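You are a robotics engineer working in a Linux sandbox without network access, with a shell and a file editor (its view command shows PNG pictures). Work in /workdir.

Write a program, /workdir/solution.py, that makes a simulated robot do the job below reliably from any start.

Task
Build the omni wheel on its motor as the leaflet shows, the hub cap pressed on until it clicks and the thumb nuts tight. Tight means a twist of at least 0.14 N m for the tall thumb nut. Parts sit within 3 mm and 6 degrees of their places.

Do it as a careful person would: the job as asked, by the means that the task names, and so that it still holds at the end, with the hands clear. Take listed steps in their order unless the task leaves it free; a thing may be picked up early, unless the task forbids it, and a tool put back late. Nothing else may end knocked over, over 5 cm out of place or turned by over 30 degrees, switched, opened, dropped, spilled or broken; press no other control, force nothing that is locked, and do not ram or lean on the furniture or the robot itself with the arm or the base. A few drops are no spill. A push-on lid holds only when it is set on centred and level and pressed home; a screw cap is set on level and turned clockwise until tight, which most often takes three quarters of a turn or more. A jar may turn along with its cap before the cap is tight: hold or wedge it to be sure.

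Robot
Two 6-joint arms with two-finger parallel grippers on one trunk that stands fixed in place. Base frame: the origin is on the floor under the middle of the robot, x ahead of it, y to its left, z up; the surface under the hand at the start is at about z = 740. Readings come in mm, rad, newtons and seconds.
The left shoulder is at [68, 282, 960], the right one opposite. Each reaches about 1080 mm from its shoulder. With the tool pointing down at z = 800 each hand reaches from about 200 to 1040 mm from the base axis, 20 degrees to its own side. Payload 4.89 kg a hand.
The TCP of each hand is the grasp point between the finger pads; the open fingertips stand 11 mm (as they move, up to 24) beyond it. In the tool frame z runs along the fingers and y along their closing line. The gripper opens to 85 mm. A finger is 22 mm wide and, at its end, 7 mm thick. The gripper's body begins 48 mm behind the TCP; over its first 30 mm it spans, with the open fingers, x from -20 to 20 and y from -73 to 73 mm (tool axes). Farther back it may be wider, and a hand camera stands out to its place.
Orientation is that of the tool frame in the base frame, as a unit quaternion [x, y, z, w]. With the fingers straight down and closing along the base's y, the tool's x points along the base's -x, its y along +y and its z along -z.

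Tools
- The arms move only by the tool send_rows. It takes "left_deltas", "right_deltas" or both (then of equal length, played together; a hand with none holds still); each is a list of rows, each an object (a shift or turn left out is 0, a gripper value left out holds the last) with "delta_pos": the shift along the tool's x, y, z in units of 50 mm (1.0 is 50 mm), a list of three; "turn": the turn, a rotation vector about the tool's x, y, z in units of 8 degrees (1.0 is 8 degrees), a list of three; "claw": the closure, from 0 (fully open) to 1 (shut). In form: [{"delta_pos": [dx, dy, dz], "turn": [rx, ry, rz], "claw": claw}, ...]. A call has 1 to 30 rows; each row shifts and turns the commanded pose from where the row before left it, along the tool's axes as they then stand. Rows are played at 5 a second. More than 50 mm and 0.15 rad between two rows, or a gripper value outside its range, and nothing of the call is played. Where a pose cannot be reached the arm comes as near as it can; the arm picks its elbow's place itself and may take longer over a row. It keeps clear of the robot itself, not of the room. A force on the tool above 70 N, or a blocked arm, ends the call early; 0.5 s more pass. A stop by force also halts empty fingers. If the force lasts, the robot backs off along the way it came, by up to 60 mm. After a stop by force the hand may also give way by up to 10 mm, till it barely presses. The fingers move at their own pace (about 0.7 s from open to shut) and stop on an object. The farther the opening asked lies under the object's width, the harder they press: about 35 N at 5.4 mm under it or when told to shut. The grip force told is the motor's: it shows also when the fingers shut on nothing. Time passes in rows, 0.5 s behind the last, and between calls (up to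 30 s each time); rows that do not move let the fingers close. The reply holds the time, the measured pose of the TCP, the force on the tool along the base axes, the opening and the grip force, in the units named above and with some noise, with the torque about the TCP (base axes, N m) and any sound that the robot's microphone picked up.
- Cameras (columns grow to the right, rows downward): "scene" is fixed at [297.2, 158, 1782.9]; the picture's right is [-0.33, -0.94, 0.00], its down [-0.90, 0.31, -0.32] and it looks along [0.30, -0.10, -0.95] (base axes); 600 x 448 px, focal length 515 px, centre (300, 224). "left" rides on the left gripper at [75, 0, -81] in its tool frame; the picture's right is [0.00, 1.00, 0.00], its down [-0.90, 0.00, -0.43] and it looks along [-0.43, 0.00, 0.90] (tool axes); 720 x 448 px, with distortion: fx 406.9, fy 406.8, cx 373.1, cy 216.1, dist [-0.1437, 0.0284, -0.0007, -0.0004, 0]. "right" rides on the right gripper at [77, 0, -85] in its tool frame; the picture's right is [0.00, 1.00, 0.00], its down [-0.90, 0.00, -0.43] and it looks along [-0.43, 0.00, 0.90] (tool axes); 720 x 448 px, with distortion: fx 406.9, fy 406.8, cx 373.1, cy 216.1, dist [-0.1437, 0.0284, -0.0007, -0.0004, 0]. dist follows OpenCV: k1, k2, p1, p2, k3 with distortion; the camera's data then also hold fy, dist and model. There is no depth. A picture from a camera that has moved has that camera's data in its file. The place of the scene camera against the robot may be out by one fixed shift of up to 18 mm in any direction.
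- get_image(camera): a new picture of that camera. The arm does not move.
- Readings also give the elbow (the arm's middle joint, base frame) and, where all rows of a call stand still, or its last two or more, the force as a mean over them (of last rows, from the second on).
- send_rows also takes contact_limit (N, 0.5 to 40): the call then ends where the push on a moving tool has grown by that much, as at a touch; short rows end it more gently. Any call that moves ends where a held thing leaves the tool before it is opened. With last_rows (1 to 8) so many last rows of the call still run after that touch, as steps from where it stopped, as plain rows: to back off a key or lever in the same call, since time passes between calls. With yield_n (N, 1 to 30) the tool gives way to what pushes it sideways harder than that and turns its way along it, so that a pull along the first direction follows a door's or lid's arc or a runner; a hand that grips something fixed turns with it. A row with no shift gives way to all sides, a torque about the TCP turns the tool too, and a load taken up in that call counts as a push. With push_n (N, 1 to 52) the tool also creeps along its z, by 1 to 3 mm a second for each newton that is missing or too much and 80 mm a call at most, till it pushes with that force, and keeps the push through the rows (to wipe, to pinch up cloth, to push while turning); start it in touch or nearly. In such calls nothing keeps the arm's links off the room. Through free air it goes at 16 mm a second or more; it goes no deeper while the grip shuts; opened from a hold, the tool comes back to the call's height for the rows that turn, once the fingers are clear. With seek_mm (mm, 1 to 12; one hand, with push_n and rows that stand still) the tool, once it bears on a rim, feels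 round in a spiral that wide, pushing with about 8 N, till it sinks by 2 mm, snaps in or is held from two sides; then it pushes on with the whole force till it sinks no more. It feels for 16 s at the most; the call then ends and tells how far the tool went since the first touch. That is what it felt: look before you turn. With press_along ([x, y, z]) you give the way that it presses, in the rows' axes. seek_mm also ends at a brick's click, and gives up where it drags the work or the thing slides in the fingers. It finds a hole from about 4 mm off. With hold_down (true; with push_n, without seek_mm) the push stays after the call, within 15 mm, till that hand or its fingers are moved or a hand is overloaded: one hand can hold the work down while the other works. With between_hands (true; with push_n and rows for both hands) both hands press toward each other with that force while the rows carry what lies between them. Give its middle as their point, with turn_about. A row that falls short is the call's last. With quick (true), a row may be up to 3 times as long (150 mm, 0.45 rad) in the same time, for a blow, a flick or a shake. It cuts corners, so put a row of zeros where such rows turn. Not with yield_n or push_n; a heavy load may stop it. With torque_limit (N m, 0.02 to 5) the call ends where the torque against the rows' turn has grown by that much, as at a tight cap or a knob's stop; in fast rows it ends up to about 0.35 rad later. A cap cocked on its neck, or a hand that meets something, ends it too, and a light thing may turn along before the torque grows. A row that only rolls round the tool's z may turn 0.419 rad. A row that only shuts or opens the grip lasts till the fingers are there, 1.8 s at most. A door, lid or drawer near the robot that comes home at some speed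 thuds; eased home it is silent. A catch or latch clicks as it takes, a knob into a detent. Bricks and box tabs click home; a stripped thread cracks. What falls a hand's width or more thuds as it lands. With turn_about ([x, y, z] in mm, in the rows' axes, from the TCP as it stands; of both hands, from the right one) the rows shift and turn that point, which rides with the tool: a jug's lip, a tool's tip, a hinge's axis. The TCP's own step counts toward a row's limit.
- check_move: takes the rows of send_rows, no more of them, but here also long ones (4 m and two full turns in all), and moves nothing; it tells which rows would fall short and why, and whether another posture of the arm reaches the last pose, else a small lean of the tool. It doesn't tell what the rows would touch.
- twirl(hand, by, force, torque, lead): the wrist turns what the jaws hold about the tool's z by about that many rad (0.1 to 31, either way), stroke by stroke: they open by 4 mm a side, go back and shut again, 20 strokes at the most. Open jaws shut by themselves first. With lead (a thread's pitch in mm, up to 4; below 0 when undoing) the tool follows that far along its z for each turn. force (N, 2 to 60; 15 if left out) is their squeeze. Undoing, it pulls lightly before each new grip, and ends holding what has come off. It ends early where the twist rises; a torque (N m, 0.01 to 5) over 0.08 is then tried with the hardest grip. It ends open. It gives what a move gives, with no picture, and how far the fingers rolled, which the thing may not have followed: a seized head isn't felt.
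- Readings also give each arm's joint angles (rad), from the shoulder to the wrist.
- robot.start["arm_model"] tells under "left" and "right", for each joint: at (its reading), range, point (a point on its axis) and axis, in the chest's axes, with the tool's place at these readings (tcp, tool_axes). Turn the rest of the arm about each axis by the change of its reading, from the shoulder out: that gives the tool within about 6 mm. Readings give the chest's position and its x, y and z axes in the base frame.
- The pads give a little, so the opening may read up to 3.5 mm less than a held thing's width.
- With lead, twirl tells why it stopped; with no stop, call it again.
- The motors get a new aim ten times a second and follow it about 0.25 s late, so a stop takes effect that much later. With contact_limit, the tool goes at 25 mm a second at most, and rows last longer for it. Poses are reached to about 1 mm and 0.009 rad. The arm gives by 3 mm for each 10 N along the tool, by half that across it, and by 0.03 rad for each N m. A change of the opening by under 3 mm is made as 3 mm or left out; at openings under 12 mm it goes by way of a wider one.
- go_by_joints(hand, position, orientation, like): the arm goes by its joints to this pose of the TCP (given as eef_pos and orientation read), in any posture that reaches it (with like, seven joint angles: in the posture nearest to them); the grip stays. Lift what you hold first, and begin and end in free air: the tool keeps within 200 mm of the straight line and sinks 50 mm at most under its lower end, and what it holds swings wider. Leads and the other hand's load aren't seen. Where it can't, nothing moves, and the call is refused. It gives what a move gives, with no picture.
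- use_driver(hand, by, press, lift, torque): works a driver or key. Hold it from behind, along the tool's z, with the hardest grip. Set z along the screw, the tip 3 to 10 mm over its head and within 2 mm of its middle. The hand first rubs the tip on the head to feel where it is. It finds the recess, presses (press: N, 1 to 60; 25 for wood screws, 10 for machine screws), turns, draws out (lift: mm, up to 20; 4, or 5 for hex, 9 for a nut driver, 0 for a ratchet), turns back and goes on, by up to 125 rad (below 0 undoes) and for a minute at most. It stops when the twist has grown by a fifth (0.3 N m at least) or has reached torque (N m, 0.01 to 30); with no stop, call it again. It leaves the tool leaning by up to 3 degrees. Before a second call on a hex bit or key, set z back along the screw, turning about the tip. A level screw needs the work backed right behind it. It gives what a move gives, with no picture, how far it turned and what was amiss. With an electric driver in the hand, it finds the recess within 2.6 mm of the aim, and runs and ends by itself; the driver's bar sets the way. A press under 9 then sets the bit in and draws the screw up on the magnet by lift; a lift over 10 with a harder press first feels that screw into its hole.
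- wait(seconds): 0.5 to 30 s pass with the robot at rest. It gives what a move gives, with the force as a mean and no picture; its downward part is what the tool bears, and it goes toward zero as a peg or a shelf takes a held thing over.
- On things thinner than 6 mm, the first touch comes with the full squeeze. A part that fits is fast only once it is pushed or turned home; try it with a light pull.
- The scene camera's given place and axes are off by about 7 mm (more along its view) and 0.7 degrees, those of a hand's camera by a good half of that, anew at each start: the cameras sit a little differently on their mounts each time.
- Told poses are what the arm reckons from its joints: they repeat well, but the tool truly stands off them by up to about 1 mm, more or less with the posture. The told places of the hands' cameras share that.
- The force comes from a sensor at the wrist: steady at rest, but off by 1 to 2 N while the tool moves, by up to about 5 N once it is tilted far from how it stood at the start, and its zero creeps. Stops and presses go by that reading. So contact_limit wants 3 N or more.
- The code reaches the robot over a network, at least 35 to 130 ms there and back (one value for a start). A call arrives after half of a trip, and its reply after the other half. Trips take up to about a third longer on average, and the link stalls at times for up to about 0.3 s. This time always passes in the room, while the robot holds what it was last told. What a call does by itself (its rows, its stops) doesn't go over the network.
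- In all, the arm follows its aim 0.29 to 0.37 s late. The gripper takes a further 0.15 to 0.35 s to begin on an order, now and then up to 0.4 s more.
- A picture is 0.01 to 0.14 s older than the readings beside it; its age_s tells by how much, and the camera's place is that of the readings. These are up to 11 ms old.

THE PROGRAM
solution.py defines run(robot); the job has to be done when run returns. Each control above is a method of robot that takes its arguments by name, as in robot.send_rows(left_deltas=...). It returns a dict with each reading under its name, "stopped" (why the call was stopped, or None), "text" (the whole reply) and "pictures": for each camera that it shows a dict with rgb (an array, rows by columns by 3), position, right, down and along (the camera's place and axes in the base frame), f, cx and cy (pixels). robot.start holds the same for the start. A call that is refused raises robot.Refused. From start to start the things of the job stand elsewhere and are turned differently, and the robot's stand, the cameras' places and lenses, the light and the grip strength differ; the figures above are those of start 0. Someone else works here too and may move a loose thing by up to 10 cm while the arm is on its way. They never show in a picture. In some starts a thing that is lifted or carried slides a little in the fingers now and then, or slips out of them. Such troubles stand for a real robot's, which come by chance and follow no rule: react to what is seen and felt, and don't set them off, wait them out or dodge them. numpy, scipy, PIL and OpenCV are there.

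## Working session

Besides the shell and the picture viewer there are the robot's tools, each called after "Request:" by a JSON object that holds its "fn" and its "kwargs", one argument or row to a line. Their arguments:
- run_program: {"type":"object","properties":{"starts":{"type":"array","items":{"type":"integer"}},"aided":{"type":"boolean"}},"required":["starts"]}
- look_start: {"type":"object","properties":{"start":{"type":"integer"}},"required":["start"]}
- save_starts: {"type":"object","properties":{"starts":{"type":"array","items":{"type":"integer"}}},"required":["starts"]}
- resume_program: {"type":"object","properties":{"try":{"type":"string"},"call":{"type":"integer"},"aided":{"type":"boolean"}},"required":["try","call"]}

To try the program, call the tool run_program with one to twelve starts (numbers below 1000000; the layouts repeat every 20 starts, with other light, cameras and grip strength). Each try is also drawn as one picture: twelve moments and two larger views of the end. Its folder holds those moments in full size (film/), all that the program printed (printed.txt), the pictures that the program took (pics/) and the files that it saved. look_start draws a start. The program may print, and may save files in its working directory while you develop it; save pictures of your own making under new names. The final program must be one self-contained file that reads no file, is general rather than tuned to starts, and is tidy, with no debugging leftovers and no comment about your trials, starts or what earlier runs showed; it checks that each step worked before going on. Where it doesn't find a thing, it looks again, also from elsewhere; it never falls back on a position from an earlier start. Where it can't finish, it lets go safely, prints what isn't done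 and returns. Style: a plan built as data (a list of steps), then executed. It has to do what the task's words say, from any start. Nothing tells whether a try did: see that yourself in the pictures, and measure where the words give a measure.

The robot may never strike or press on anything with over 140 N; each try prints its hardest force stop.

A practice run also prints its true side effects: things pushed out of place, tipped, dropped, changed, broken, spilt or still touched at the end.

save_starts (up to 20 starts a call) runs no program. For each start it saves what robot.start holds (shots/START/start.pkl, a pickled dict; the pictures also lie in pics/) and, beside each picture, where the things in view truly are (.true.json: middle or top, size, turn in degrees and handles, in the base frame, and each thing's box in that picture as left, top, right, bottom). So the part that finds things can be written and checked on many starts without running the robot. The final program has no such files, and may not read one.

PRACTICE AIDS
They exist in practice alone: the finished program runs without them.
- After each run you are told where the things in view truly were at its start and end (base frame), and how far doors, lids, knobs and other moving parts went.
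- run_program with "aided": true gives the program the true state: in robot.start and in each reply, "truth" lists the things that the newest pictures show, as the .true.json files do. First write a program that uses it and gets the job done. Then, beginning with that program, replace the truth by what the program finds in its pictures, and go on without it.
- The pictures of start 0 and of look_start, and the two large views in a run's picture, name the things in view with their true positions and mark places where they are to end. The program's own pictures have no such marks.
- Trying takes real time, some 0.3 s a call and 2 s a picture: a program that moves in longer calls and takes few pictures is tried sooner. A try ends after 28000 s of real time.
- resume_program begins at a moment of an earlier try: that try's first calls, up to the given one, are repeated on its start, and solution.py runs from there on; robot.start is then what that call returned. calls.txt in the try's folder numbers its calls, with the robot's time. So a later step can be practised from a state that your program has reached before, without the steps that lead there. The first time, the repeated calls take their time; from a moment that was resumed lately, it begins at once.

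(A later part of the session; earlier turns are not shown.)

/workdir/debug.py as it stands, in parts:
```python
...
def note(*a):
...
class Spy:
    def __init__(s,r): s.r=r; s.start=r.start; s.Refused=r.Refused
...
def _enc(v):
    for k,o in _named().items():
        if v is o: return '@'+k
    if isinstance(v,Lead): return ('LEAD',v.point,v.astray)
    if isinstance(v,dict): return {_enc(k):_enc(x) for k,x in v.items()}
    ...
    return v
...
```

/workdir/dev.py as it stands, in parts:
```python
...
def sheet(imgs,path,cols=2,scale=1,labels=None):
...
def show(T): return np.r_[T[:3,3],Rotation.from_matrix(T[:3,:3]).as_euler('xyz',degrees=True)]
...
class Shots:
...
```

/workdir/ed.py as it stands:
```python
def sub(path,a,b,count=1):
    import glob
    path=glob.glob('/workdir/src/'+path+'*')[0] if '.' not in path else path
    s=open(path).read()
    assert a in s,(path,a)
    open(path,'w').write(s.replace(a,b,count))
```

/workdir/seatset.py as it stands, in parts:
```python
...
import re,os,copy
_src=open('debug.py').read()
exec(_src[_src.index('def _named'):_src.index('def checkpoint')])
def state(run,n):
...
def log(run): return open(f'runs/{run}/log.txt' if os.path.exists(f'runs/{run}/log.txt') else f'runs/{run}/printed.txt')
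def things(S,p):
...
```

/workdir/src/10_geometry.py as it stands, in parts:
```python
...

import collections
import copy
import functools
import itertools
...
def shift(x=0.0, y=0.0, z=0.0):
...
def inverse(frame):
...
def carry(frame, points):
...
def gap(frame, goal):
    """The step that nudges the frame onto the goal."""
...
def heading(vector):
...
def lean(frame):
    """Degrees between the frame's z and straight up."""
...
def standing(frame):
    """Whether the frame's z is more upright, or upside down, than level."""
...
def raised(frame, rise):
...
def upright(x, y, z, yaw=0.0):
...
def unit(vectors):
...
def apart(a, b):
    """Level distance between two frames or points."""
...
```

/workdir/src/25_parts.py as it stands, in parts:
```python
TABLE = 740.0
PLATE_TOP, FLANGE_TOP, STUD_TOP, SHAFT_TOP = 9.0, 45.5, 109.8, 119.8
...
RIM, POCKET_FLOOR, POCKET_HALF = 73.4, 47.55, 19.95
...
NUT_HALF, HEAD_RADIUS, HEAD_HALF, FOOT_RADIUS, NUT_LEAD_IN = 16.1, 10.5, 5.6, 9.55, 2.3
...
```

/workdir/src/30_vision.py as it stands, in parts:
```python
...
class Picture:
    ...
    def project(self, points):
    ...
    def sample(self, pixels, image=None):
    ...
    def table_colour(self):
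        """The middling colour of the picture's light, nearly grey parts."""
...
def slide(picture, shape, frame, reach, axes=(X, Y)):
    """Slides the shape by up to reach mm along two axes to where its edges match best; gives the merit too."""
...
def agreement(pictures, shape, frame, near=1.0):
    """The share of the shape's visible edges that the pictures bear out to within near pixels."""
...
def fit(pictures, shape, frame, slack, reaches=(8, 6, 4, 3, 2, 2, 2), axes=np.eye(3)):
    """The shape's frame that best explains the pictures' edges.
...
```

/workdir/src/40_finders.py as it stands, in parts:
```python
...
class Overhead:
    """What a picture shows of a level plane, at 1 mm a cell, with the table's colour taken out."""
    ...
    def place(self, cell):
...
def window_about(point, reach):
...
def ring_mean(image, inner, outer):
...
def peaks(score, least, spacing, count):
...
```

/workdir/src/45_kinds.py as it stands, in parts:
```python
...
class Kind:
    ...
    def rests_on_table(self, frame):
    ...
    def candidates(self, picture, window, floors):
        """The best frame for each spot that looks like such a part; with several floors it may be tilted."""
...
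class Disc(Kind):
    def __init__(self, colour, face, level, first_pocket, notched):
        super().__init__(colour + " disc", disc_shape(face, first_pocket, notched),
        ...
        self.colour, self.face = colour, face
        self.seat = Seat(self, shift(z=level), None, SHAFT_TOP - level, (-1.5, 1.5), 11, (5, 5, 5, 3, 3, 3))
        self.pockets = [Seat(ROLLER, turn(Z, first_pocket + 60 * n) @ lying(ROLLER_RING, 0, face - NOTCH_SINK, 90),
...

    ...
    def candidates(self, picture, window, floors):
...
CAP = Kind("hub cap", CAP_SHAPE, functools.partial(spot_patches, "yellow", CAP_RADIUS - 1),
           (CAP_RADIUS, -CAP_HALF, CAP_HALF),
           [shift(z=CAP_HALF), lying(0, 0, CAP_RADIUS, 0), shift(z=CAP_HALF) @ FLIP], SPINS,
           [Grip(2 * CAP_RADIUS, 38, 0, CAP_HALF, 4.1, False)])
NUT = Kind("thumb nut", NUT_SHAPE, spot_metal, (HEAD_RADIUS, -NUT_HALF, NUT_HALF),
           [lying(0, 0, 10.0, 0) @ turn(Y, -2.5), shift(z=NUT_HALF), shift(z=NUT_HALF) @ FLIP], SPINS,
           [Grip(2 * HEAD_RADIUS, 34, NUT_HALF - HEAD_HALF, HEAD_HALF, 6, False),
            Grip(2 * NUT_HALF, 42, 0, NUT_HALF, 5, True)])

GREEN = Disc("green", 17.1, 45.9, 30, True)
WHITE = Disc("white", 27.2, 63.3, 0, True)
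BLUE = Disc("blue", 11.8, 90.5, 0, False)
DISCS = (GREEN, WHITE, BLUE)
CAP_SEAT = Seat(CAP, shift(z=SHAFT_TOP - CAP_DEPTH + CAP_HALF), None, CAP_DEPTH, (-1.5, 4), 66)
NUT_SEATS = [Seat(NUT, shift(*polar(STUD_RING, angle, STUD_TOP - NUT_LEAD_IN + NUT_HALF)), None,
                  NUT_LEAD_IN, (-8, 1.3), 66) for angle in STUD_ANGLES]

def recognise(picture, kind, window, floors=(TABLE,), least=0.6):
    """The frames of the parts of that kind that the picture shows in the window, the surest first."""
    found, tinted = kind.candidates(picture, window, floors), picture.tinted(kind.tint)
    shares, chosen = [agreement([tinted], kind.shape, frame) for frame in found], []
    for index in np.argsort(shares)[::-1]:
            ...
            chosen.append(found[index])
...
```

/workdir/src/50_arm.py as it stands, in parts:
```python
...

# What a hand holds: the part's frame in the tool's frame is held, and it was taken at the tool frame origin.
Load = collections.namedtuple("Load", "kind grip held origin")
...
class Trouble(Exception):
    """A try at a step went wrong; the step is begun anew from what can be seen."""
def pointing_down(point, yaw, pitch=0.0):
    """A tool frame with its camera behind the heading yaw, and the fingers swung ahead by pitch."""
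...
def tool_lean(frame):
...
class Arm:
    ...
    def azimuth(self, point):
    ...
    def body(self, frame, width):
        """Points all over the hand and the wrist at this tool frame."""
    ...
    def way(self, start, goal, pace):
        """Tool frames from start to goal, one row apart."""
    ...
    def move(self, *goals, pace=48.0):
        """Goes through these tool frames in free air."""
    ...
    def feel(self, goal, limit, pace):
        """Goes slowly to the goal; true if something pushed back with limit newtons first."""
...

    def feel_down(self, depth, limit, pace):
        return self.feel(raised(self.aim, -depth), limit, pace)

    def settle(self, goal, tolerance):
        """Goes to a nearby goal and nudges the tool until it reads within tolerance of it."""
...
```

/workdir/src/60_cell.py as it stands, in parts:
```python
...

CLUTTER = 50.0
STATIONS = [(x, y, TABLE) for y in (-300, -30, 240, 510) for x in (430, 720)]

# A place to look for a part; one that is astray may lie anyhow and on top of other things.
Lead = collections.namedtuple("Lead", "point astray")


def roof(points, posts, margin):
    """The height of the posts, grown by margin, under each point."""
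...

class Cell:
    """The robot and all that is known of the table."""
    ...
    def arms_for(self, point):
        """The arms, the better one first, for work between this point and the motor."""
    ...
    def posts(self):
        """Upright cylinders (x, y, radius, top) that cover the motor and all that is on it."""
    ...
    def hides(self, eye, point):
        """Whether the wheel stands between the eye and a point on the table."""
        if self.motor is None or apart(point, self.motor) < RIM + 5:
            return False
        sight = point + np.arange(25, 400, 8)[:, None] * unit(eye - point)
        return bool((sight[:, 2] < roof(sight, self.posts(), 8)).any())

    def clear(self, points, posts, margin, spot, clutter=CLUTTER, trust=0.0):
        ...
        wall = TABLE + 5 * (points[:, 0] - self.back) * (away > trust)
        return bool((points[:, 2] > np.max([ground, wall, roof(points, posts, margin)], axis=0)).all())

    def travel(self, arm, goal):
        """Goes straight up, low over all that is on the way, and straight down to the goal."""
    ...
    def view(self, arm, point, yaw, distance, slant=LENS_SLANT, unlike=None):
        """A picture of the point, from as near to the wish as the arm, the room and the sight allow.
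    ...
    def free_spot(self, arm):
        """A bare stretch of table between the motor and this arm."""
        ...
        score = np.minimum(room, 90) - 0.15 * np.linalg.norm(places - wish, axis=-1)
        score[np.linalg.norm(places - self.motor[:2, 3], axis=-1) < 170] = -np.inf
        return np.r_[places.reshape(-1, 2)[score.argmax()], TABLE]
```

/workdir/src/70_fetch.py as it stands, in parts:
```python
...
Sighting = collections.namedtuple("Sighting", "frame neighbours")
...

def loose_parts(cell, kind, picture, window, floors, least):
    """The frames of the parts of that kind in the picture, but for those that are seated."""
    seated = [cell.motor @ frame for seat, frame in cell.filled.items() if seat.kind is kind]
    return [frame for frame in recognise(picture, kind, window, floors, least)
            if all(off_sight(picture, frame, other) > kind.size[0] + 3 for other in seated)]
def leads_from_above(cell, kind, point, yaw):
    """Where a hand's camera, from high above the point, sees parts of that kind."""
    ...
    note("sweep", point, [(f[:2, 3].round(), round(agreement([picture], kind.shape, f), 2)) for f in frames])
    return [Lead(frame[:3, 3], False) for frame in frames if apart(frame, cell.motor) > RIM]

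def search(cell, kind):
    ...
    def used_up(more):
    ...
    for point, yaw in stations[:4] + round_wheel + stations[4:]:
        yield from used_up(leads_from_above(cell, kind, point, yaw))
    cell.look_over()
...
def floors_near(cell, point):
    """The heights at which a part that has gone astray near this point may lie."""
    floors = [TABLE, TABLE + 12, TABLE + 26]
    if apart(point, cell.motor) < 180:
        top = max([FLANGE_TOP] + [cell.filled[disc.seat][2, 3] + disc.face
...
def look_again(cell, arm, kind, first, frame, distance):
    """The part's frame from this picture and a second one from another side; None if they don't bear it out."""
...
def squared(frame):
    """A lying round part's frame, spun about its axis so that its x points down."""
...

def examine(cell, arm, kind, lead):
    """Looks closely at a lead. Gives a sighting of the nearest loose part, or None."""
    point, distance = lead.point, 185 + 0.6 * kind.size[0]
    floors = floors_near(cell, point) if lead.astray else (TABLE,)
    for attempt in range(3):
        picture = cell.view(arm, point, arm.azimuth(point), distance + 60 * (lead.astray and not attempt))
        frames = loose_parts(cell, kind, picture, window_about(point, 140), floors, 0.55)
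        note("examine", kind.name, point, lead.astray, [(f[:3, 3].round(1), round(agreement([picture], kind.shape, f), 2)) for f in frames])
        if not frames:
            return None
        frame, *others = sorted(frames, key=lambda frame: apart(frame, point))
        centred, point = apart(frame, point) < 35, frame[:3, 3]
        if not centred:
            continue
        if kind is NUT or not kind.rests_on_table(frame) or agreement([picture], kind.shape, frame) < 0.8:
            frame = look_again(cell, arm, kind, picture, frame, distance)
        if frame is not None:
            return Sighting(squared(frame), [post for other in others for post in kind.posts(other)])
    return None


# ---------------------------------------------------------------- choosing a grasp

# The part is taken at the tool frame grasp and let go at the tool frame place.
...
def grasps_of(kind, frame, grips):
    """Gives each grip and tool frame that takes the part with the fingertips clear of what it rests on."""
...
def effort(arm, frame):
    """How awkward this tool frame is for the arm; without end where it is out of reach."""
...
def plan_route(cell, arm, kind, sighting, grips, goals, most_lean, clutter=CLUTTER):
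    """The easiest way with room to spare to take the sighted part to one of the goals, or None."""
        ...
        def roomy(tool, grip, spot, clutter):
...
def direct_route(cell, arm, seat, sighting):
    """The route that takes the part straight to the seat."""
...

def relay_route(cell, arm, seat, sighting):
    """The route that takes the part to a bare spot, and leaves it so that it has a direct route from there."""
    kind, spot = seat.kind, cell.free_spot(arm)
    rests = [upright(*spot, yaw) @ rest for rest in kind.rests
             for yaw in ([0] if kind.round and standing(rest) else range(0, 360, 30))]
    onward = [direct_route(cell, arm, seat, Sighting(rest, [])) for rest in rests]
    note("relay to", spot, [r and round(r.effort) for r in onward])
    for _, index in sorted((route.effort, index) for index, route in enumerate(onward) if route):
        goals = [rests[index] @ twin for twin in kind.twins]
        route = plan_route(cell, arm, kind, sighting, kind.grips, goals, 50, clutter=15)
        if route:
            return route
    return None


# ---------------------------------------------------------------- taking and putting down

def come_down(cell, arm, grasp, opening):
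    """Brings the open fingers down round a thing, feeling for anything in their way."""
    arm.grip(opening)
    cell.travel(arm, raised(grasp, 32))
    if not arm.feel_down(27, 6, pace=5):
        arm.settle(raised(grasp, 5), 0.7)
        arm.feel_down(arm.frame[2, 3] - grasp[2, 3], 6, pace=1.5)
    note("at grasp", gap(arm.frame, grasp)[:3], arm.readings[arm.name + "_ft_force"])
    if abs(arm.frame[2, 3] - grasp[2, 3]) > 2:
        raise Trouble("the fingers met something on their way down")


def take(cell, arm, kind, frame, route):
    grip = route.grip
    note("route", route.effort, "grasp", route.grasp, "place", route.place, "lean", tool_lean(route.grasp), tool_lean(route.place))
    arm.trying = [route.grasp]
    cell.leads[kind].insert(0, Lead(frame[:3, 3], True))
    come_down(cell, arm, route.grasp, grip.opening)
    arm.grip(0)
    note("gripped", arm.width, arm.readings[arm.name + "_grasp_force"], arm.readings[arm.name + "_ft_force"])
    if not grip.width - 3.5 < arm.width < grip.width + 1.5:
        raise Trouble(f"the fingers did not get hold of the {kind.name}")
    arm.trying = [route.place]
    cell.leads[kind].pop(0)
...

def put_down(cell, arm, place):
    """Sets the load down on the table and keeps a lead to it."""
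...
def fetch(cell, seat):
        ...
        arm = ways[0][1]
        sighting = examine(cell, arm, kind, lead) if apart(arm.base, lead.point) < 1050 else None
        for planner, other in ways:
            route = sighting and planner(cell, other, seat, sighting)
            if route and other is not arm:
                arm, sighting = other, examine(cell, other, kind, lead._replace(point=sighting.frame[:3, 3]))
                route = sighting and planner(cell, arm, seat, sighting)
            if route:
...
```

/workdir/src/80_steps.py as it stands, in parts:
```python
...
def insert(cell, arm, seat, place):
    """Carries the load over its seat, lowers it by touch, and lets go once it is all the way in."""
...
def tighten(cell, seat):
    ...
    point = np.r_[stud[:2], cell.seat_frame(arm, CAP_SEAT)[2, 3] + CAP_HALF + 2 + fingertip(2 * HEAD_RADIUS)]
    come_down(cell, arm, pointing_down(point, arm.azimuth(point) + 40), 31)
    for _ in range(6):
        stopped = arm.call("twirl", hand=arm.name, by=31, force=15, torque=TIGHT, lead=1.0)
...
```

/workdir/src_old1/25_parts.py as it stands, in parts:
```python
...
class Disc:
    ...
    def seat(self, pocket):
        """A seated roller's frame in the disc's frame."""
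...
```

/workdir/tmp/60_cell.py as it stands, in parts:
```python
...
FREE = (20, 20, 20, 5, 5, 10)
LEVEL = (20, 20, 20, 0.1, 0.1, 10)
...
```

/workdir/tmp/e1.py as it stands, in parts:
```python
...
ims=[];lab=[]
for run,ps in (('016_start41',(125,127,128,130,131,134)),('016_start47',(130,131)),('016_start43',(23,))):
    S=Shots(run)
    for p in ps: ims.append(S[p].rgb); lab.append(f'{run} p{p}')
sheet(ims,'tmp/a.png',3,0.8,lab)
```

```bash
cd /workdir && cp -r src src_old4 && cat > tmp/ch1.py <<'E'
from ed import sub
# --- leads carry the frame that was seen
sub('60','''# A place to look for a part; one that is astray may lie anyhow and on top of other things.
Lead = collections.namedtuple("Lead", "point astray")
''','''# A place to look for a part, and the frames at which it was seen; one that is astray may lie anyhow, on other things.
Lead = collections.namedtuple("Lead", "point astray seen", defaults=[()])
''')
sub('60','''class Cell:''','''def touching(points, posts, margin):
    """Whether any point is within margin of a post; what stands higher than the flange has room under it."""
    x, y, radius, top = np.reshape(posts, (-1, 4)).T
    bottom = np.where(top > TABLE + FLANGE_TOP + 5, TABLE + FLANGE_TOP, 0)
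    over = np.hypot(points[:, :1] - x, points[:, 1:2] - y) < radius + margin
    return bool((over & (points[:, 2:] < top + margin) & (points[:, 2:] > bottom - margin)).any())


class Cell:''')
sub('60','''        if self.motor is None or apart(point, self.motor) < RIM + 5:
            return False
        sight = point + np.arange(25, 400, 8)[:, None] * unit(eye - point)
        return bool((sight[:, 2] < roof(sight, self.posts(), 8)).any())
''','''        if self.motor is None or (apart(point, self.motor) < RIM + 20 and point[2] > TABLE + 35):
            return False
        return touching(point + np.arange(25, 400, 8)[:, None] * unit(eye - point), self.posts(), 8)
''')
sub('60','''        return bool((points[:, 2] > np.max([ground, wall, roof(points, posts, margin)], axis=0)).all())''',
'''        return (points[:, 2] > np.maximum(ground, wall)).all() and not touching(points, posts, margin)''')
sub('45','''def recognise(picture, kind, window, floors=(TABLE,), least=0.6):
    """The frames of the parts of that kind that the picture shows in the window, the surest first."""
    found, tinted = kind.candidates(picture, window, floors), picture.tinted(kind.tint)
''','''def recognise(picture, kind, window, floors, least, guesses=()):
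    """The frames of the parts of that kind that the picture shows in the window or at a guess, the surest first."""
    found, tinted = kind.candidates(picture, window, floors), picture.tinted(kind.tint)
    found += [fit([picture], kind.shape, slide(picture, kind.shape, guess, 15)[1], slack, (4, 3, 2, 2, 2))
              for guess in guesses for slack in (LEVEL, FREE)]
''')
sub('70','''def loose_parts(cell, kind, picture, window, floors, least):''','''def loose_parts(cell, kind, picture, *hints):''')
sub('70','''recognise(picture, kind, window, floors, least)''','''recognise(picture, kind, *hints)''')
E
python3 tmp/ch1.py 2>&1 | tail -3 || true; PYTHONPATH=. python3 - <<'E'
print(open('/workdir/src/60_cell.py').read().count('touching'))
E
```

```text
3
```

```bash
cd /workdir && cat > tmp/ch2.py <<'E'
from ed import sub
sub('10','import collections\nimport copy','import collections\nimport contextlib\nimport copy')
sub('70','''    return [Lead(frame[:3, 3], False) for frame in frames if apart(frame, cell.motor) > RIM]''',
'''    return [Lead(frame[:3, 3], False, [frame]) for frame in frames]''')
sub('70','''        yield from used_up(leads_from_above(cell, kind, point, yaw))''','''        with contextlib.suppress(Trouble):
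            yield from used_up(leads_from_above(cell, kind, point, yaw))''')
s=open('src/70_fetch.py').read()
a=s.index('def examine('); b=s.index('# ---------------------------------------------------------------- choosing a grasp')
s=s[:a]+'''def examine(cell, arm, kind, lead):
    """Looks closely at a lead. Gives a sighting of the nearest loose part, or None."""
    (point, astray, seen), distance = lead, 185 + 0.6 * kind.size[0]
    floors = floors_near(cell, point) if astray else (TABLE,)
    with contextlib.suppress(Trouble):
        for attempt in range(3):
            picture = cell.view(arm, point, arm.azimuth(point), distance + 60 * (astray and not attempt))
            frames = loose_parts(cell, kind, picture, window_about(point, 140), floors, 0.55, seen)
            note("examine", kind.name, point, lead.astray, [(f[:3, 3].round(1), round(agreement([picture], kind.shape, f), 2)) for f in frames])
            if not frames:
                break
            frame, *others = sorted(frames, key=lambda frame: apart(frame, point))
            centred, point, seen = apart(frame, point) < 35, frame[:3, 3], [frame]
            if not centred:
                continue
            if kind is NUT or not kind.rests_on_table(frame) or agreement([picture], kind.shape, frame) < 0.8:
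                frame = look_again(cell, arm, kind, picture, frame, distance)
            if frame is not None:
                return Sighting(squared(frame), [post for other in others for post in kind.posts(other)])
    return None


'''+s[b:]
a=s.index('def relay_route('); b=s.index('def put_down(')
s=s[:a]+'''def relay_route(cell, arm, seat, sighting):
    """The route that leaves the part on a bare spot with a direct route from there, or at least clear of the wheel."""
    kind, spot = seat.kind, cell.free_spot(arm)
    rests = [upright(*spot, yaw) @ rest for rest in kind.rests
             for yaw in ([0] if kind.round and standing(rest) else range(0, 360, 30))]
    onward = [direct_route(cell, arm, seat, Sighting(rest, [])) for rest in rests]
    note("relay to", spot, [r and round(r.effort) for r in onward])
    for index in np.argsort([route.effort if route else np.inf for route in onward]):
        if onward[index] or apart(sighting.frame, cell.motor) < WHEEL_ZONE:
            goals = [rests[index] @ twin for twin in kind.twins]
            route = plan_route(cell, arm, kind, sighting, kind.grips, goals, 50, clutter=15)
            if route:
                return route
    return None


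# ---------------------------------------------------------------- taking and putting down

def come_down(cell, arm, grasp, opening, back):
    """Brings the open fingers round a thing from the offset back, by touch; false if something is in their way."""
    up = unit(back)
    arm.grip(opening)
    cell.travel(arm, shift(*back) @ grasp)
    if not arm.feel_down(back @ up - 5, 6, 5, up):
        arm.settle(shift(*5 * up) @ grasp, 0.7)
        arm.feel_down(gap(grasp, arm.frame)[:3] @ up, 6, 1.5, up)
    note("at grasp", gap(arm.frame, grasp)[:3], arm.readings[arm.name + "_ft_force"], "back", back)
    return abs(gap(grasp, arm.frame)[:3] @ up) < 2


def take(cell, arm, kind, frame, route):
    """Picks the part up: from above or, where the wheel overhangs it, along the fingers."""
    grip, hand = route.grip, arm.body(route.grasp, route.grip.opening)
    back = 32 * Z if (hand[:, 2] > roof(hand, cell.posts(), 2)).all() else -50 * route.grasp[:3, 2]
    note("route", route.effort, "grasp", route.grasp, "place", route.place, "lean", tool_lean(route.grasp), tool_lean(route.place))
    arm.trying = [route.grasp]
    cell.leads[kind].insert(0, Lead(frame[:3, 3], True))
    if come_down(cell, arm, route.grasp, grip.opening, back):
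        arm.grip(0)
    note("gripped", arm.width, arm.readings[arm.name + "_grasp_force"], arm.readings[arm.name + "_ft_force"])
    if grip.width - 3.5 < arm.width < grip.width + 1.5:
        arm.trying, held = [route.place], inverse(arm.frame) @ frame
        arm.load = Load(kind, grip, shift(y=-carry(held, grip.at * Z)[1]) @ held, shift(*back[:2]) @ arm.frame)
        cell.leads[kind].pop(0)
    else:
        arm.grip(grip.opening)
    arm.move(shift(*back) @ arm.aim, pace=8)
    if not arm.load:
        raise Trouble(f"the fingers did not get hold of the {kind.name}")


'''+s[b:]
open('src/70_fetch.py','w').write(s)
sub('70','''        sighting = examine(cell, arm, kind, lead) if apart(arm.base, lead.point) < 1050 else None
''','''        sighting = examine(cell, arm, kind, lead)
''')
sub('70','''                arm, sighting = other, examine(cell, other, kind, lead._replace(point=sighting.frame[:3, 3]))
''','''                closer = Lead(sighting.frame[:3, 3], lead.astray, [sighting.frame])
                arm, sighting = other, examine(cell, other, kind, closer)
''')
sub('70','if apart(point, cell.motor) < 180:','if apart(point, cell.motor) < WHEEL_ZONE:')
sub('60','CLUTTER = 50.0\n','CLUTTER, WHEEL_ZONE = 50.0, 175.0\n')
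sub('60','axis=-1) < 170] = -np.inf','axis=-1) <= WHEEL_ZONE] = -np.inf')
sub('50','''    def feel_down(self, depth, limit, pace):
        return self.feel(raised(self.aim, -depth), limit, pace)''','''    def feel_down(self, depth, limit, pace, up=Z):
        return self.feel(shift(*-depth * up) @ self.aim, limit, pace)''')
sub('50','''# What a hand holds: the part's frame in the tool's frame is held, and it was taken at the tool frame origin.''',
'''# What a hand holds: held is the part's frame in the tool's frame, and origin the tool frame that puts it back.''')
sub('80','''    come_down(cell, arm, pointing_down(point, arm.azimuth(point) + 40), 31)
''','''    if not come_down(cell, arm, pointing_down(point, arm.azimuth(point) + 40), 31, 32 * Z):
        raise Trouble("the fingers do not come down round the thumb nut")
''')
sub('45','''    def __init__(self, colour, face, level, first_pocket, notched):''','''    def __init__(self, colour, face, level, first_pocket, notched, most_lean):''')
sub('45','(-1.5, 1.5), 11, (5, 5, 5, 3, 3, 3))','(-1.5, 1.5), most_lean, (5, 5, 5, 3, 3, 3))')
sub('45','45.9, 30, True)','45.9, 30, True, 4)')
sub('45','63.3, 0, True)','63.3, 0, True, 11)')
sub('45','90.5, 0, False)','90.5, 0, False, 11)')
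sub('debug.py',"return ('LEAD',v.point,v.astray)","return ('LEAD',v.point,v.astray)")
E
PYTHONPATH=. python3 tmp/ch2.py && cat > tmp/e2.py <<'E'
exec(open('seatset.py').read())
# all nut pictures with truth: how well does spot_metal find them
import collections
def nuts_in(S,p):
    try: T=things(S,p)
    except Exception: return []
    return [np.array(t['centre']) for t in (T or []) if 'nut' in t['name']]
S=Shots('016_start41'); print([ (t['name'],t['centre']) for t in things(S,128)])
E
python3 tmp/e2.py
```

```text
[('wheel disc', [555.0, 140.0, 799.0]), ('wheel disc', [555.0, 140.0, 821.0]), ('wheel disc', [555.0, 140.0, 841.0]), ('wheel roller', [493.0, 140.0, 827.0]), ('wheel roller', [586.0, 194.0, 827.0]), ('wheel roller', [608.0, 109.0, 800.0]), ('wheel roller', [524.0, 87.0, 827.0]), ('wheel roller', [524.0, 194.0, 827.0]), ('wheel roller', [617.0, 141.0, 827.0]), ('wheel roller', [587.0, 86.0, 827.0]), ('wheel roller', [501.0, 172.0, 800.0]), ('wheel roller', [554.0, 78.0, 800.0]), ('wheel roller', [500.0, 109.0, 800.0]), ('wheel roller', [555.0, 202.0, 800.0]), ('hub cap', [555.0, 140.0, 860.0]), ('tall thumb nut', [590.0, 140.0, 865.0])]
```

```bash
cd /workdir && cat > tmp/e3.py <<'E'
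exec(open('seatset.py').read())
def tophat(picture,window,floor):
    view = Overhead(picture, window, floor + HEAD_RADIUS)
    pale = np.minimum(view.rgb.min(-1), 1.3).astype(np.float32)
    disc = cv2.getStructuringElement(cv2.MORPH_ELLIPSE, (27, 27))
    narrow = cv2.morphologyEx(pale, cv2.MORPH_TOPHAT, disc) * view.valid
    score = ring_mean(narrow, 0, 13) - ring_mean(narrow, 24, 32)
    return view,score
ims=[];lab=[]
for run,ps,pt in (('016_start41',(125,128),(497,60)),('016_start41',(130,134),(618,16)),('016_start47',(130,131),(636,-82)),('016_start47',(124,125),(388,-101))):
    S=Shots(run)
    for p in ps:
        w=window_about(np.array(pt,float),140); view,score=tophat(S[p],w,TABLE)
        cells=peaks(score,0.03,22,10)
        print(run,p,[(tuple(view.place(c).astype(int)),round(float(score[tuple(c)]),2)) for c in cells])
        ims+= [np.clip(view.rgb*170,0,255), np.repeat(np.clip(score*800,0,255)[...,None],3,-1)]; lab+=[p,p]
sheet(ims,'tmp/a.png',6,1,lab)
E
python3 tmp/e3.py | sed 's/np.int64//g'
```

```text
016_start41 125 [(((631), (127)), 0.29), (((553), (26)), 0.27), (((636), (-60)), 0.17), (((497), (61)), 0.15), (((550), (84)), 0.13), (((613), (16)), 0.13), (((513), (-10)), 0.13), (((518), (-69)), 0.13), (((600), (-80)), 0.11), (((614), (199)), 0.07)]
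016_start41 128 [(((596), (30)), 0.25), (((636), (-62)), 0.19), (((524), (105)), 0.19), (((532), (81)), 0.19), (((509), (-5)), 0.17), (((518), (190)), 0.16), (((506), (146)), 0.15), (((595), (-64)), 0.15), (((519), (-67)), 0.13), (((593), (-9)), 0.12)]
016_start41 130 [(((478), (-30)), 0.28), (((617), (17)), 0.28), (((520), (-68)), 0.24), (((522), (-124)), 0.24), (((601), (-61)), 0.22), (((516), (-5)), 0.18), (((560), (70)), 0.05), (((599), (86)), 0.04)]
016_start41 134 [(((556), (95)), 0.2), (((596), (94)), 0.15), (((617), (19)), 0.15), (((619), (133)), 0.11), (((561), (22)), 0.1), (((585), (155)), 0.07), (((605), (-64)), 0.04)]
016_start47 130 [(((635), (-79)), 0.35), (((567), (34)), 0.3), (((652), (33)), 0.28), (((498), (-73)), 0.17), (((608), (-34)), 0.11), (((592), (-74)), 0.1), (((551), (-43)), 0.08), (((613), (-171)), 0.05), (((653), (-14)), 0.03)]
016_start47 131 [(((676), (33)), 0.29), (((588), (-42)), 0.18), (((655), (-61)), 0.16), (((593), (-176)), 0.11), (((624), (-83)), 0.09), (((588), (-78)), 0.09), (((512), (-74)), 0.08), (((652), (-10)), 0.07), (((587), (-123)), 0.07), (((549), (-2)), 0.05)]
016_start47 124 [(((492), (-122)), 0.27), (((489), (-67)), 0.23), (((387), (-101)), 0.22), (((490), (-179)), 0.16), (((374), (38)), 0.04), (((248), (-57)), 0.04)]
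016_start47 125 [(((486), (-120)), 0.25), (((484), (-63)), 0.23), (((489), (-174)), 0.21), (((392), (-107)), 0.21), (((527), (-174)), 0.19), (((527), (-30)), 0.17)]
```

View /workdir/tmp/a.png

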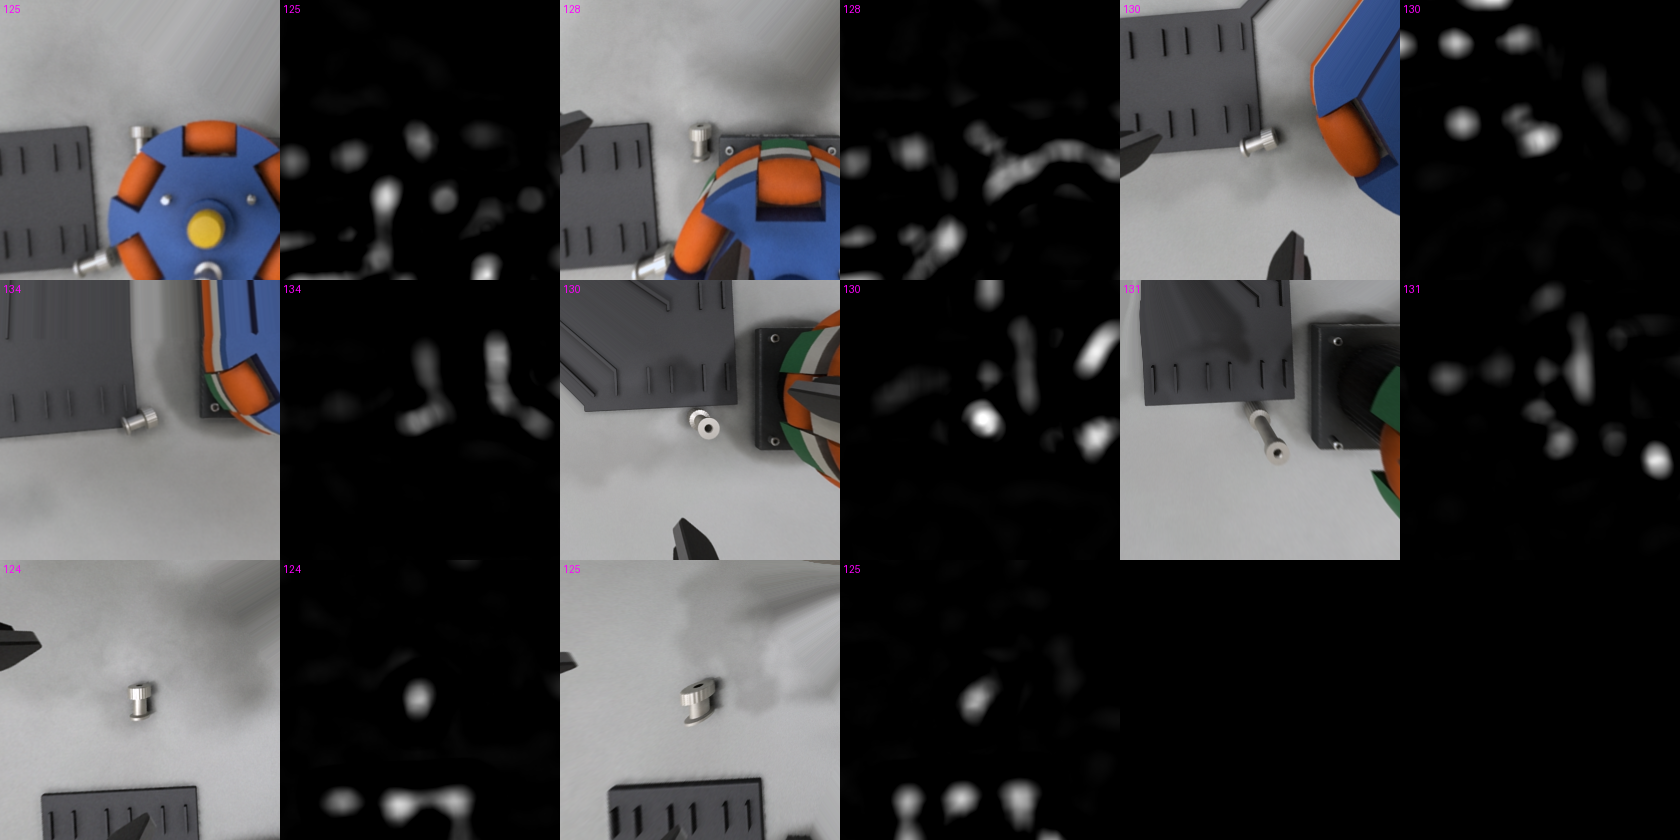

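```bash
cd /workdir && cat > tmp/e4.py <<'E'
exec(open('seatset.py').read())
runs=sorted(os.path.basename(d) for d in glob.glob('runs/01[456]_*'))
rows=[];crops=[]
for run in runs:
    S=None
    for l in log(run):
        m=re.match(r'\[c(\d+) p(\d+) t\d+\] examine thumb nut .*?(True|False) (\[\(.*)',l)
        if not m: continue
        S=S or Shots(run); pic=S[int(m[2])]
        for f in re.findall(r'\(\(\[([^\]]*)\]\), ([\d.]+)\)',m[4]):
            pt=np.array([float(v) for v in f[0].split(',')])
            grid=pt+np.array(list(itertools.product(np.linspace(-7,7,8),np.linspace(-7,7,8),[0])))
            v=(pic.sample(pic.project(grid)[None])[0]/pic.table_colour()).min(-1)
            uv=pic.project(pt); r=int(28*pic.focal[0]/np.linalg.norm(pt-pic.eye))
            crop=cv2.resize(cv2.getRectSubPix(pic.rgb,(2*r,2*r),tuple(map(float,uv))),(100,100))
            rows.append((np.percentile(v,75),float(f[1]),run,int(m[2]),crop))
rows.sort(key=lambda r:r[0]); print(len(rows))
rows=rows[:112]
sheet([r[-1] for r in rows],'tmp/a.png',16,1,[f'{r[0]:.2f} {r[1]:.2f}' for r in rows])
E
python3 tmp/e4.py
```

```text
217
```

View /workdir/tmp/a.png

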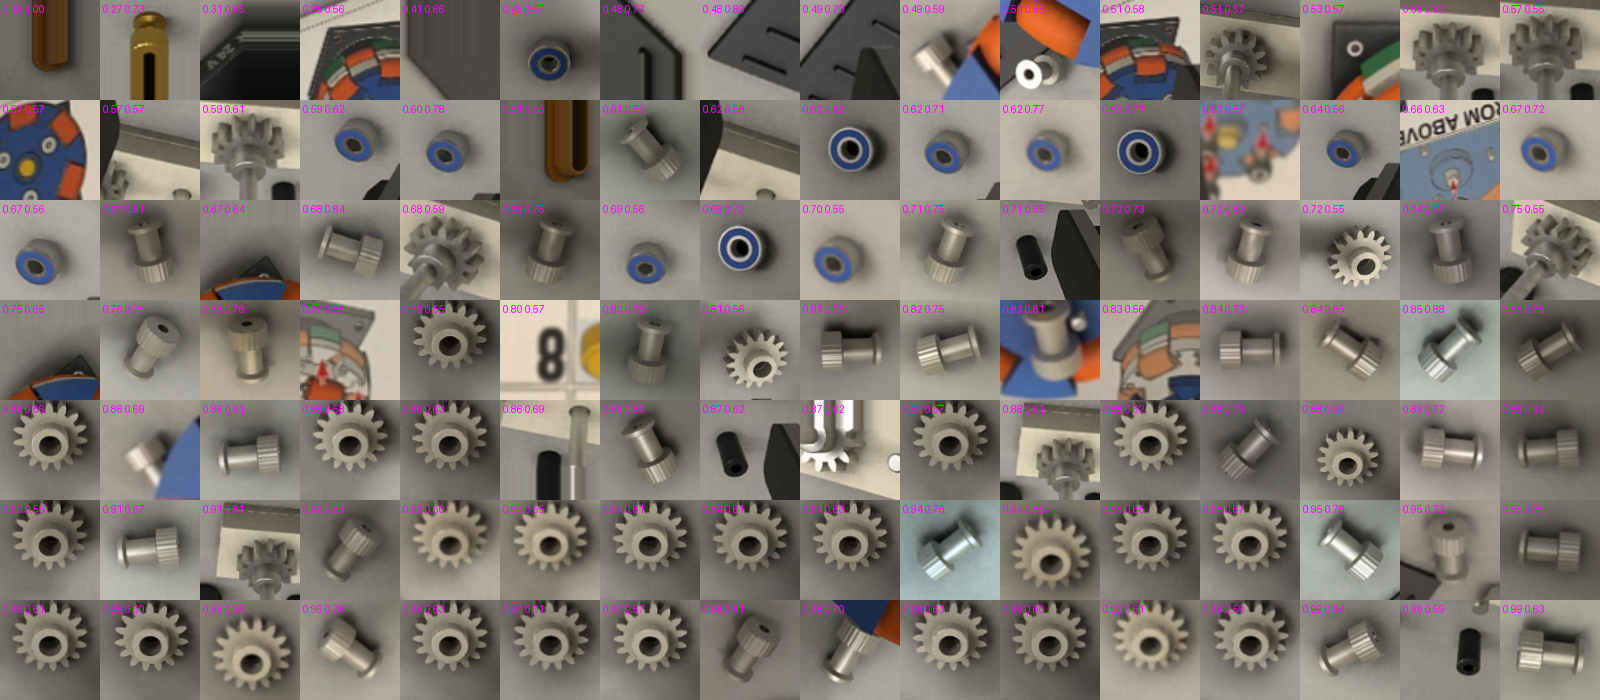

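```bash
cd /workdir && cat > tmp/e5.py <<'E'
exec(open('seatset.py').read())
runs=sorted(os.path.basename(d) for d in glob.glob('runs/01[456]_*'))
rows=[]
for run in runs:
    S=None;last=''
    for l in log(run):
        if ' examine ' in l: last=l
        m=re.match(r'\[c(\d+) p(\d+) t\d+\] two views \[([^\]]*)\] \S+ \[([^\]]*)\]',l)
        if not m or 'thumb nut' not in last: continue
        S=S or Shots(run); pic=S[int(m[2])]
        pt=np.array(m[3].split(),float)[:3]; sh=np.array(m[4].split(),float)
        uv=pic.project(pt); r=int(28*pic.focal[0]/np.linalg.norm(pt-pic.eye))
        crop=cv2.resize(cv2.getRectSubPix(pic.rgb,(2*r,2*r),tuple(map(float,uv))),(100,100))
        rows.append((sh.mean(),sh,run,int(m[2]),crop))
rows.sort(key=lambda r:r[0]); print(len(rows))
rows=rows[:128]
sheet([r[-1] for r in rows],'tmp/a.png',16,1,[f'{r[1][0]:.2f} {r[1][1]:.2f}' for r in rows])
E
python3 tmp/e5.py
```

```text
106
```

View /workdir/tmp/a.png

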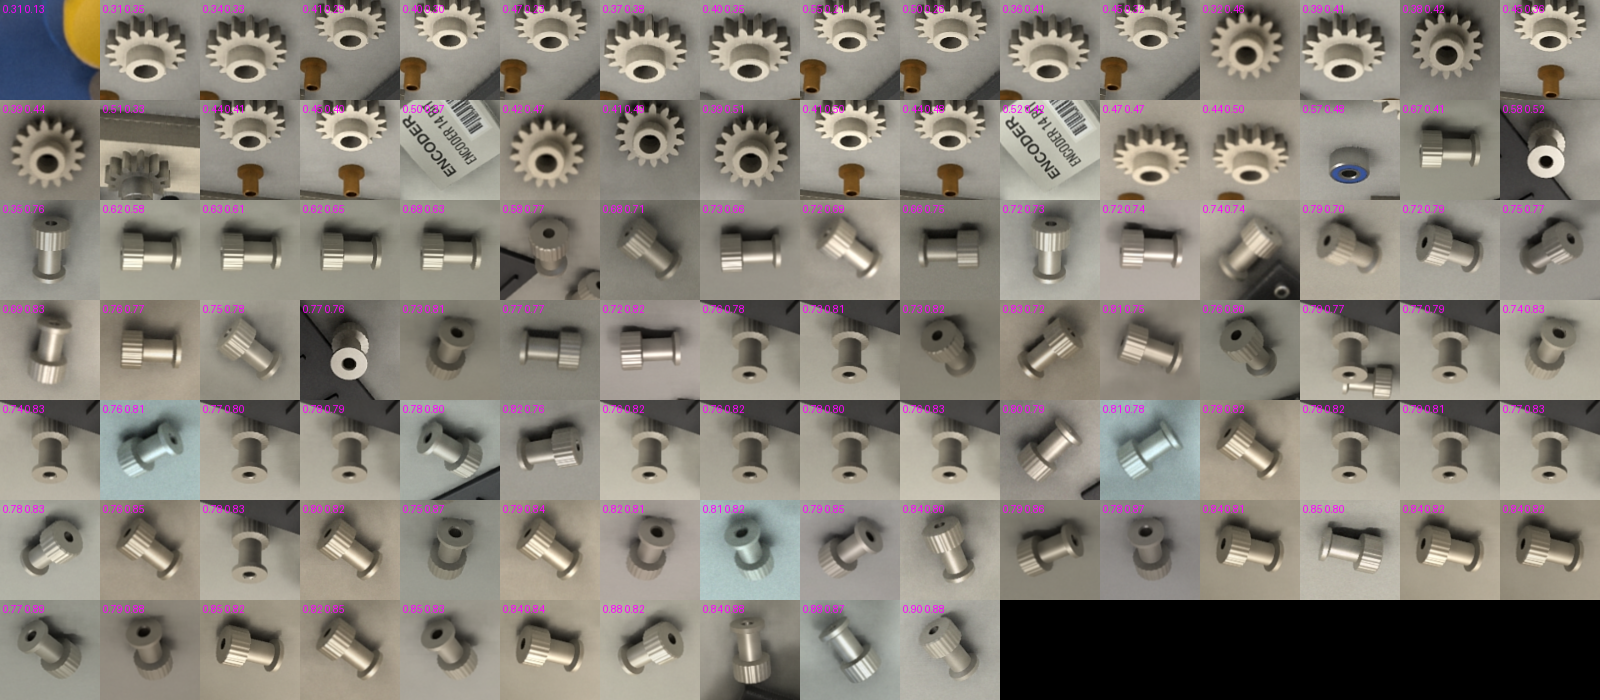

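```bash
cd /workdir && cat > tmp/ch3.py <<'E'
from ed import sub
sub('40','''    """Small colourless patches with much detail in a plain surround."""''','''    """Small colourless patches that have much detail in a plain surround, or are pale in a dark or gaudy one."""''')
sub('40','(view.grey < 0.5).astype','(view.grey < 0.56).astype')
sub('40','''    return [upright(*view.place(cell), floor) for cell in cells]
''','''    pale = np.clip(view.rgb.min(-1), 0.55, 1.3).astype(np.float32)
    pale = cv2.morphologyEx(pale, cv2.MORPH_TOPHAT, cv2.getStructuringElement(cv2.MORPH_ELLIPSE, (27, 27)))
    score = (ring_mean(pale, 0, 13) - ring_mean(pale, 24, 32)) * view.valid
    cells += peaks(score * (ring_mean(dark | gaudy, 0, 25) > 0.05), 0.04, 22, 8)
    return [upright(*view.place(cell), floor) for cell in cells]
''')
sub('70','np.mean(shares) > 0.65','np.mean(shares) > 0.62')
E
PYTHONPATH=. python3 tmp/ch3.py; cat > tmp/e3.py <<'E'
exec(open('seatset.py').read())
for run,ps,pt in (('016_start41',(125,128),(497,60)),('016_start41',(130,133,134,135),(618,16)),('016_start47',(130,131),(636,-82)),('016_start47',(124,125),(388,-101))):
    S=Shots(run)
    for p in ps:
        t=time.time(); w=window_about(np.array(pt,float),140); fr=recognise(S[p],NUT,w,(TABLE,),0.55)
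        print(run,p,round(time.time()-t,1),[(f[:3,3].round().tolist(),round(float(agreement([S[p]],NUT.shape,f)),2)) for f in fr])
# routes
c,title=state('016_start47',700); seat=NUT_SEATS[2]
c.free_spot=lambda arm: np.array([387.,-102,740])
f=upright(636,-82.4,740)@NUT.rests[2]
for arm in c.arms.values():
    r=relay_route(c,arm,seat,Sighting(f,[])); print(arm.name,r and (r.effort,show(r.grasp),show(r.place),lean(r.place@inverse(r.grasp)@f)))
f=upright(387,-102,740)@NUT.rests[2]
for arm in c.arms.values():
    r=relay_route(c,arm,seat,Sighting(f,[])); print(arm.name,r and (r.effort,show(r.grasp),show(r.place),lean(r.place@inverse(r.grasp)@f)))
E
python3 tmp/e3.py
```

```text
016_start41 125 1.3 []
016_start41 128 1.3 [([498.0, 60.0, 750.0], 0.76), ([628.0, 14.0, 750.0], 0.57)]
016_start41 130 0.6 []
016_start41 133 0.6 []
016_start41 134 0.7 [([618.0, 16.0, 750.0], 0.79)]
016_start41 135 0.6 []
016_start47 130 0.8 [([636.0, -83.0, 756.0], 0.78)]
016_start47 131 0.6 [([635.0, -83.0, 756.0], 0.81)]
016_start47 124 0.2 [([389.0, -102.0, 750.0], 0.76)]
016_start47 125 0.4 [([389.0, -103.0, 750.0], 0.8)]
relay to [ 387. -102.  740.] [36, 36, 34, 32, 31, 31, 32, 33, 34, 32, 34, 35, 0, None]
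left (np.float64(5.545664452095067), array([ 633.85,  -86.12,  767.63, -180.  ,   15.  , -120.  ]), array([383.96, -98.96, 767.63, 180.  ,  15.  , 135.  ]), np.float64(180.0))
relay to [ 387. -102.  740.] [34, 34, 33, 32, 32, 33, 34, 34, 35, 33, 34, 34, 0, None]
right (np.float64(4.3108499203478665), array([ 633.85,  -86.12,  767.63, -180.  ,   15.  , -120.  ]), array([ 383.28, -104.15,  767.63, -180.  ,   15.  , -150.  ]), np.float64(180.0))
relay to [ 387. -102.  740.] [36, 36, 34, 32, 31, 31, 32, 33, 34, 32, 34, 35, 0, None]
left None
relay to [ 387. -102.  740.] [34, 34, 33, 32, 32, 33, 34, 34, 35, 33, 34, 34, 0, None]
right None
```

```bash
cd /workdir && cat > tmp/ch4.py <<'E'
from ed import sub
sub('70','(0, 15, -15, 25, -25, 30, -30, 35, -35, 45, -45) if kind.round','(0, 15, -15, 25, -25, 30, -30, 35, -35, 45, -45, 52) if kind.round')
sub('70','''def plan_route(cell, arm, kind, sighting, grips, goals, most_lean, clutter=CLUTTER):''','''def plan_route(cell, arm, kind, sighting, grips, goals, most_lean):''')
sub('70','''        def roomy(tool, grip, spot, clutter):
            return cell.clear(arm.body(tool, grip.opening), posts, margin, spot[:3, 3], clutter, trust=90)
''','''        def roomy(tool, grip, spot):
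            return cell.clear(arm.body(tool, grip.opening), posts, margin, spot[:3, 3], trust=90)
''')
sub('70','roomy(grasp, grip, frame, CLUTTER)','roomy(grasp, grip, frame)')
sub('70','roomy(place, grip, goal, clutter)','roomy(place, grip, goal)')
sub('70','''or at least clear of the wheel."""''','''or else as it can."""''')
sub('70','''        if onward[index] or apart(sighting.frame, cell.motor) < WHEEL_ZONE:''','''        if onward[index] or not cell.in_the_open(sighting.frame):''')
sub('70','goals, 50, clutter=15)','goals, 55)')
sub('60','''    def clear(self, points, posts, margin, spot, clutter=CLUTTER, trust=0.0):''','''    def in_the_open(self, place):
        return any(apart(place, spot) < 25 for spot in self.bare_spots)

    def clear(self, points, posts, margin, spot, trust=0.0):''')
sub('60','0.5, clutter)','0.5, 15 if self.in_the_open(spot) else CLUTTER)')
sub('60','''        return np.r_[places.reshape(-1, 2)[score.argmax()], TABLE]''','''        self.bare_spots.append(np.r_[places.reshape(-1, 2)[score.argmax()], TABLE])
        return self.bare_spots[-1]''')
sub('60','''        self.leads = collections.defaultdict(list)
''','''        self.leads, self.bare_spots = collections.defaultdict(list), []
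''')
E
PYTHONPATH=. python3 tmp/ch4.py; cat > tmp/e3.py <<'E'
exec(open('seatset.py').read())
c,title=state('016_start47',700)
def fs(arm): c.bare_spots.append(np.array([400.,-150 if arm.side<0 else 200,740])); return c.bare_spots[-1]
c.free_spot=fs
for seat in (NUT_SEATS[2],CAP_SEAT):
  for xy in ((636,-82.4),(700,-250)):
    c.bare_spots=[]; f=upright(*xy,740)@seat.kind.rests[2]
    for k in range(4):
        for planner,arm in itertools.product((direct_route,relay_route),c.arms_for(f)):
            r=planner(c,arm,seat,Sighting(f,[]))
            if r: break
        if not r: print('none'); break
        f=r.place@inverse(r.grasp)@f
        print(seat.kind.name,planner.__name__,arm.name,round(r.effort),round(tool_lean(r.grasp)),round(tool_lean(r.place)),f[:3,3],round(lean(f)))
        if planner is direct_route: break
E
python3 tmp/e3.py | grep -v "relay to"
```

```text
thumb nut relay_route right 4 15 15 [ 400.  -150.   756.1] 180
none
thumb nut relay_route right 0 0 0 [ 400.  -150.   756.1] 180
none
hub cap relay_route right 4 15 15 [ 400.  -150.   746.6] 180
none
hub cap relay_route right 0 0 0 [ 400.  -150.   746.6] 180
none
```

```bash
cd /workdir && cat > tmp/e6.py <<'E'
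exec(open('seatset.py').read())
c,title=state('016_start47',700); c.bare_spots=[np.array([400.,-150,740])]
arm=c.arms['right']
for kind in (NUT,CAP):
  f=upright(400,-150,740)@kind.rests[2]
  ly=[r for r in kind.rests if not standing(r)][0]
  seen=set()
  for grip,g in grasps_of(kind,f,kind.grips):
    pitch=round(tool_lean(g)*np.sign(-g[2,0]+1e-9))
    if pitch in seen or effort(arm,g)==np.inf or abs(pitch)<30: continue
    seen.add(pitch)
    b=arm.body(g,grip.opening); ok=c.clear(b,[],7,f[:3,3])
    best=min(((tool_lean(p),p) for p in (upright(400,-150,740,heading(g[:3,1])+k)@ly@t@inverse(f)@g for t in kind.twins for k in (0,))),key=lambda e:e[0])
    p=best[1]; b2=arm.body(p,grip.opening); i=b2[:,2].argmin()
    print(kind.name,pitch,'grasp ok',ok,'lowest',(b[:,2].min()-740).round(1),'place lean',round(best[0]),'lowest',(b2[i,2]-740).round(1),carry(inverse(p),b2[i]),c.clear(b2,[],7,f[:3,3]))
E
python3 tmp/e6.py
```

```text
thumb nut 30 grasp ok True lowest 2.0 place lean 63 lowest -2.0 [-11.5   17.    23.34] False
thumb nut -30 grasp ok True lowest 2.0 place lean 63 lowest -31.0 [ 99.   0. -82.] False
thumb nut 35 grasp ok True lowest 2.0 place lean 58 lowest -1.5 [-11.5   17.    23.34] False
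thumb nut -35 grasp ok True lowest 2.0 place lean 58 lowest -18.7 [ 99.   0. -82.] False
thumb nut 45 grasp ok False lowest 1.9 place lean 47 lowest 0.2 [-11.5   17.    23.34] False
thumb nut -45 grasp ok True lowest 1.9 place lean 48 lowest 0.2 [11.5  17.   23.34] False
thumb nut 52 grasp ok False lowest -2.3 place lean 40 lowest 1.8 [-11.5   17.    23.34] True
hub cap 30 grasp ok True lowest 2.3 place lean 60 lowest -0.7 [-11.5   19.    22.89] False
hub cap -30 grasp ok True lowest 2.3 place lean 60 lowest -24.0 [ 99.   0. -82.] False
hub cap 35 grasp ok True lowest 2.2 place lean 55 lowest -0.2 [-11.5   19.    22.89] False
hub cap -35 grasp ok True lowest 2.2 place lean 55 lowest -11.7 [ 99.  -0. -82.] False
hub cap 45 grasp ok False lowest 2.1 place lean 45 lowest 1.4 [-11.5   19.    22.89] True
hub cap -45 grasp ok True lowest 2.1 place lean 45 lowest 1.4 [11.5  19.   22.89] False
hub cap 52 grasp ok False lowest -2.4 place lean 38 lowest 2.8 [-11.5   19.    22.89] True
```

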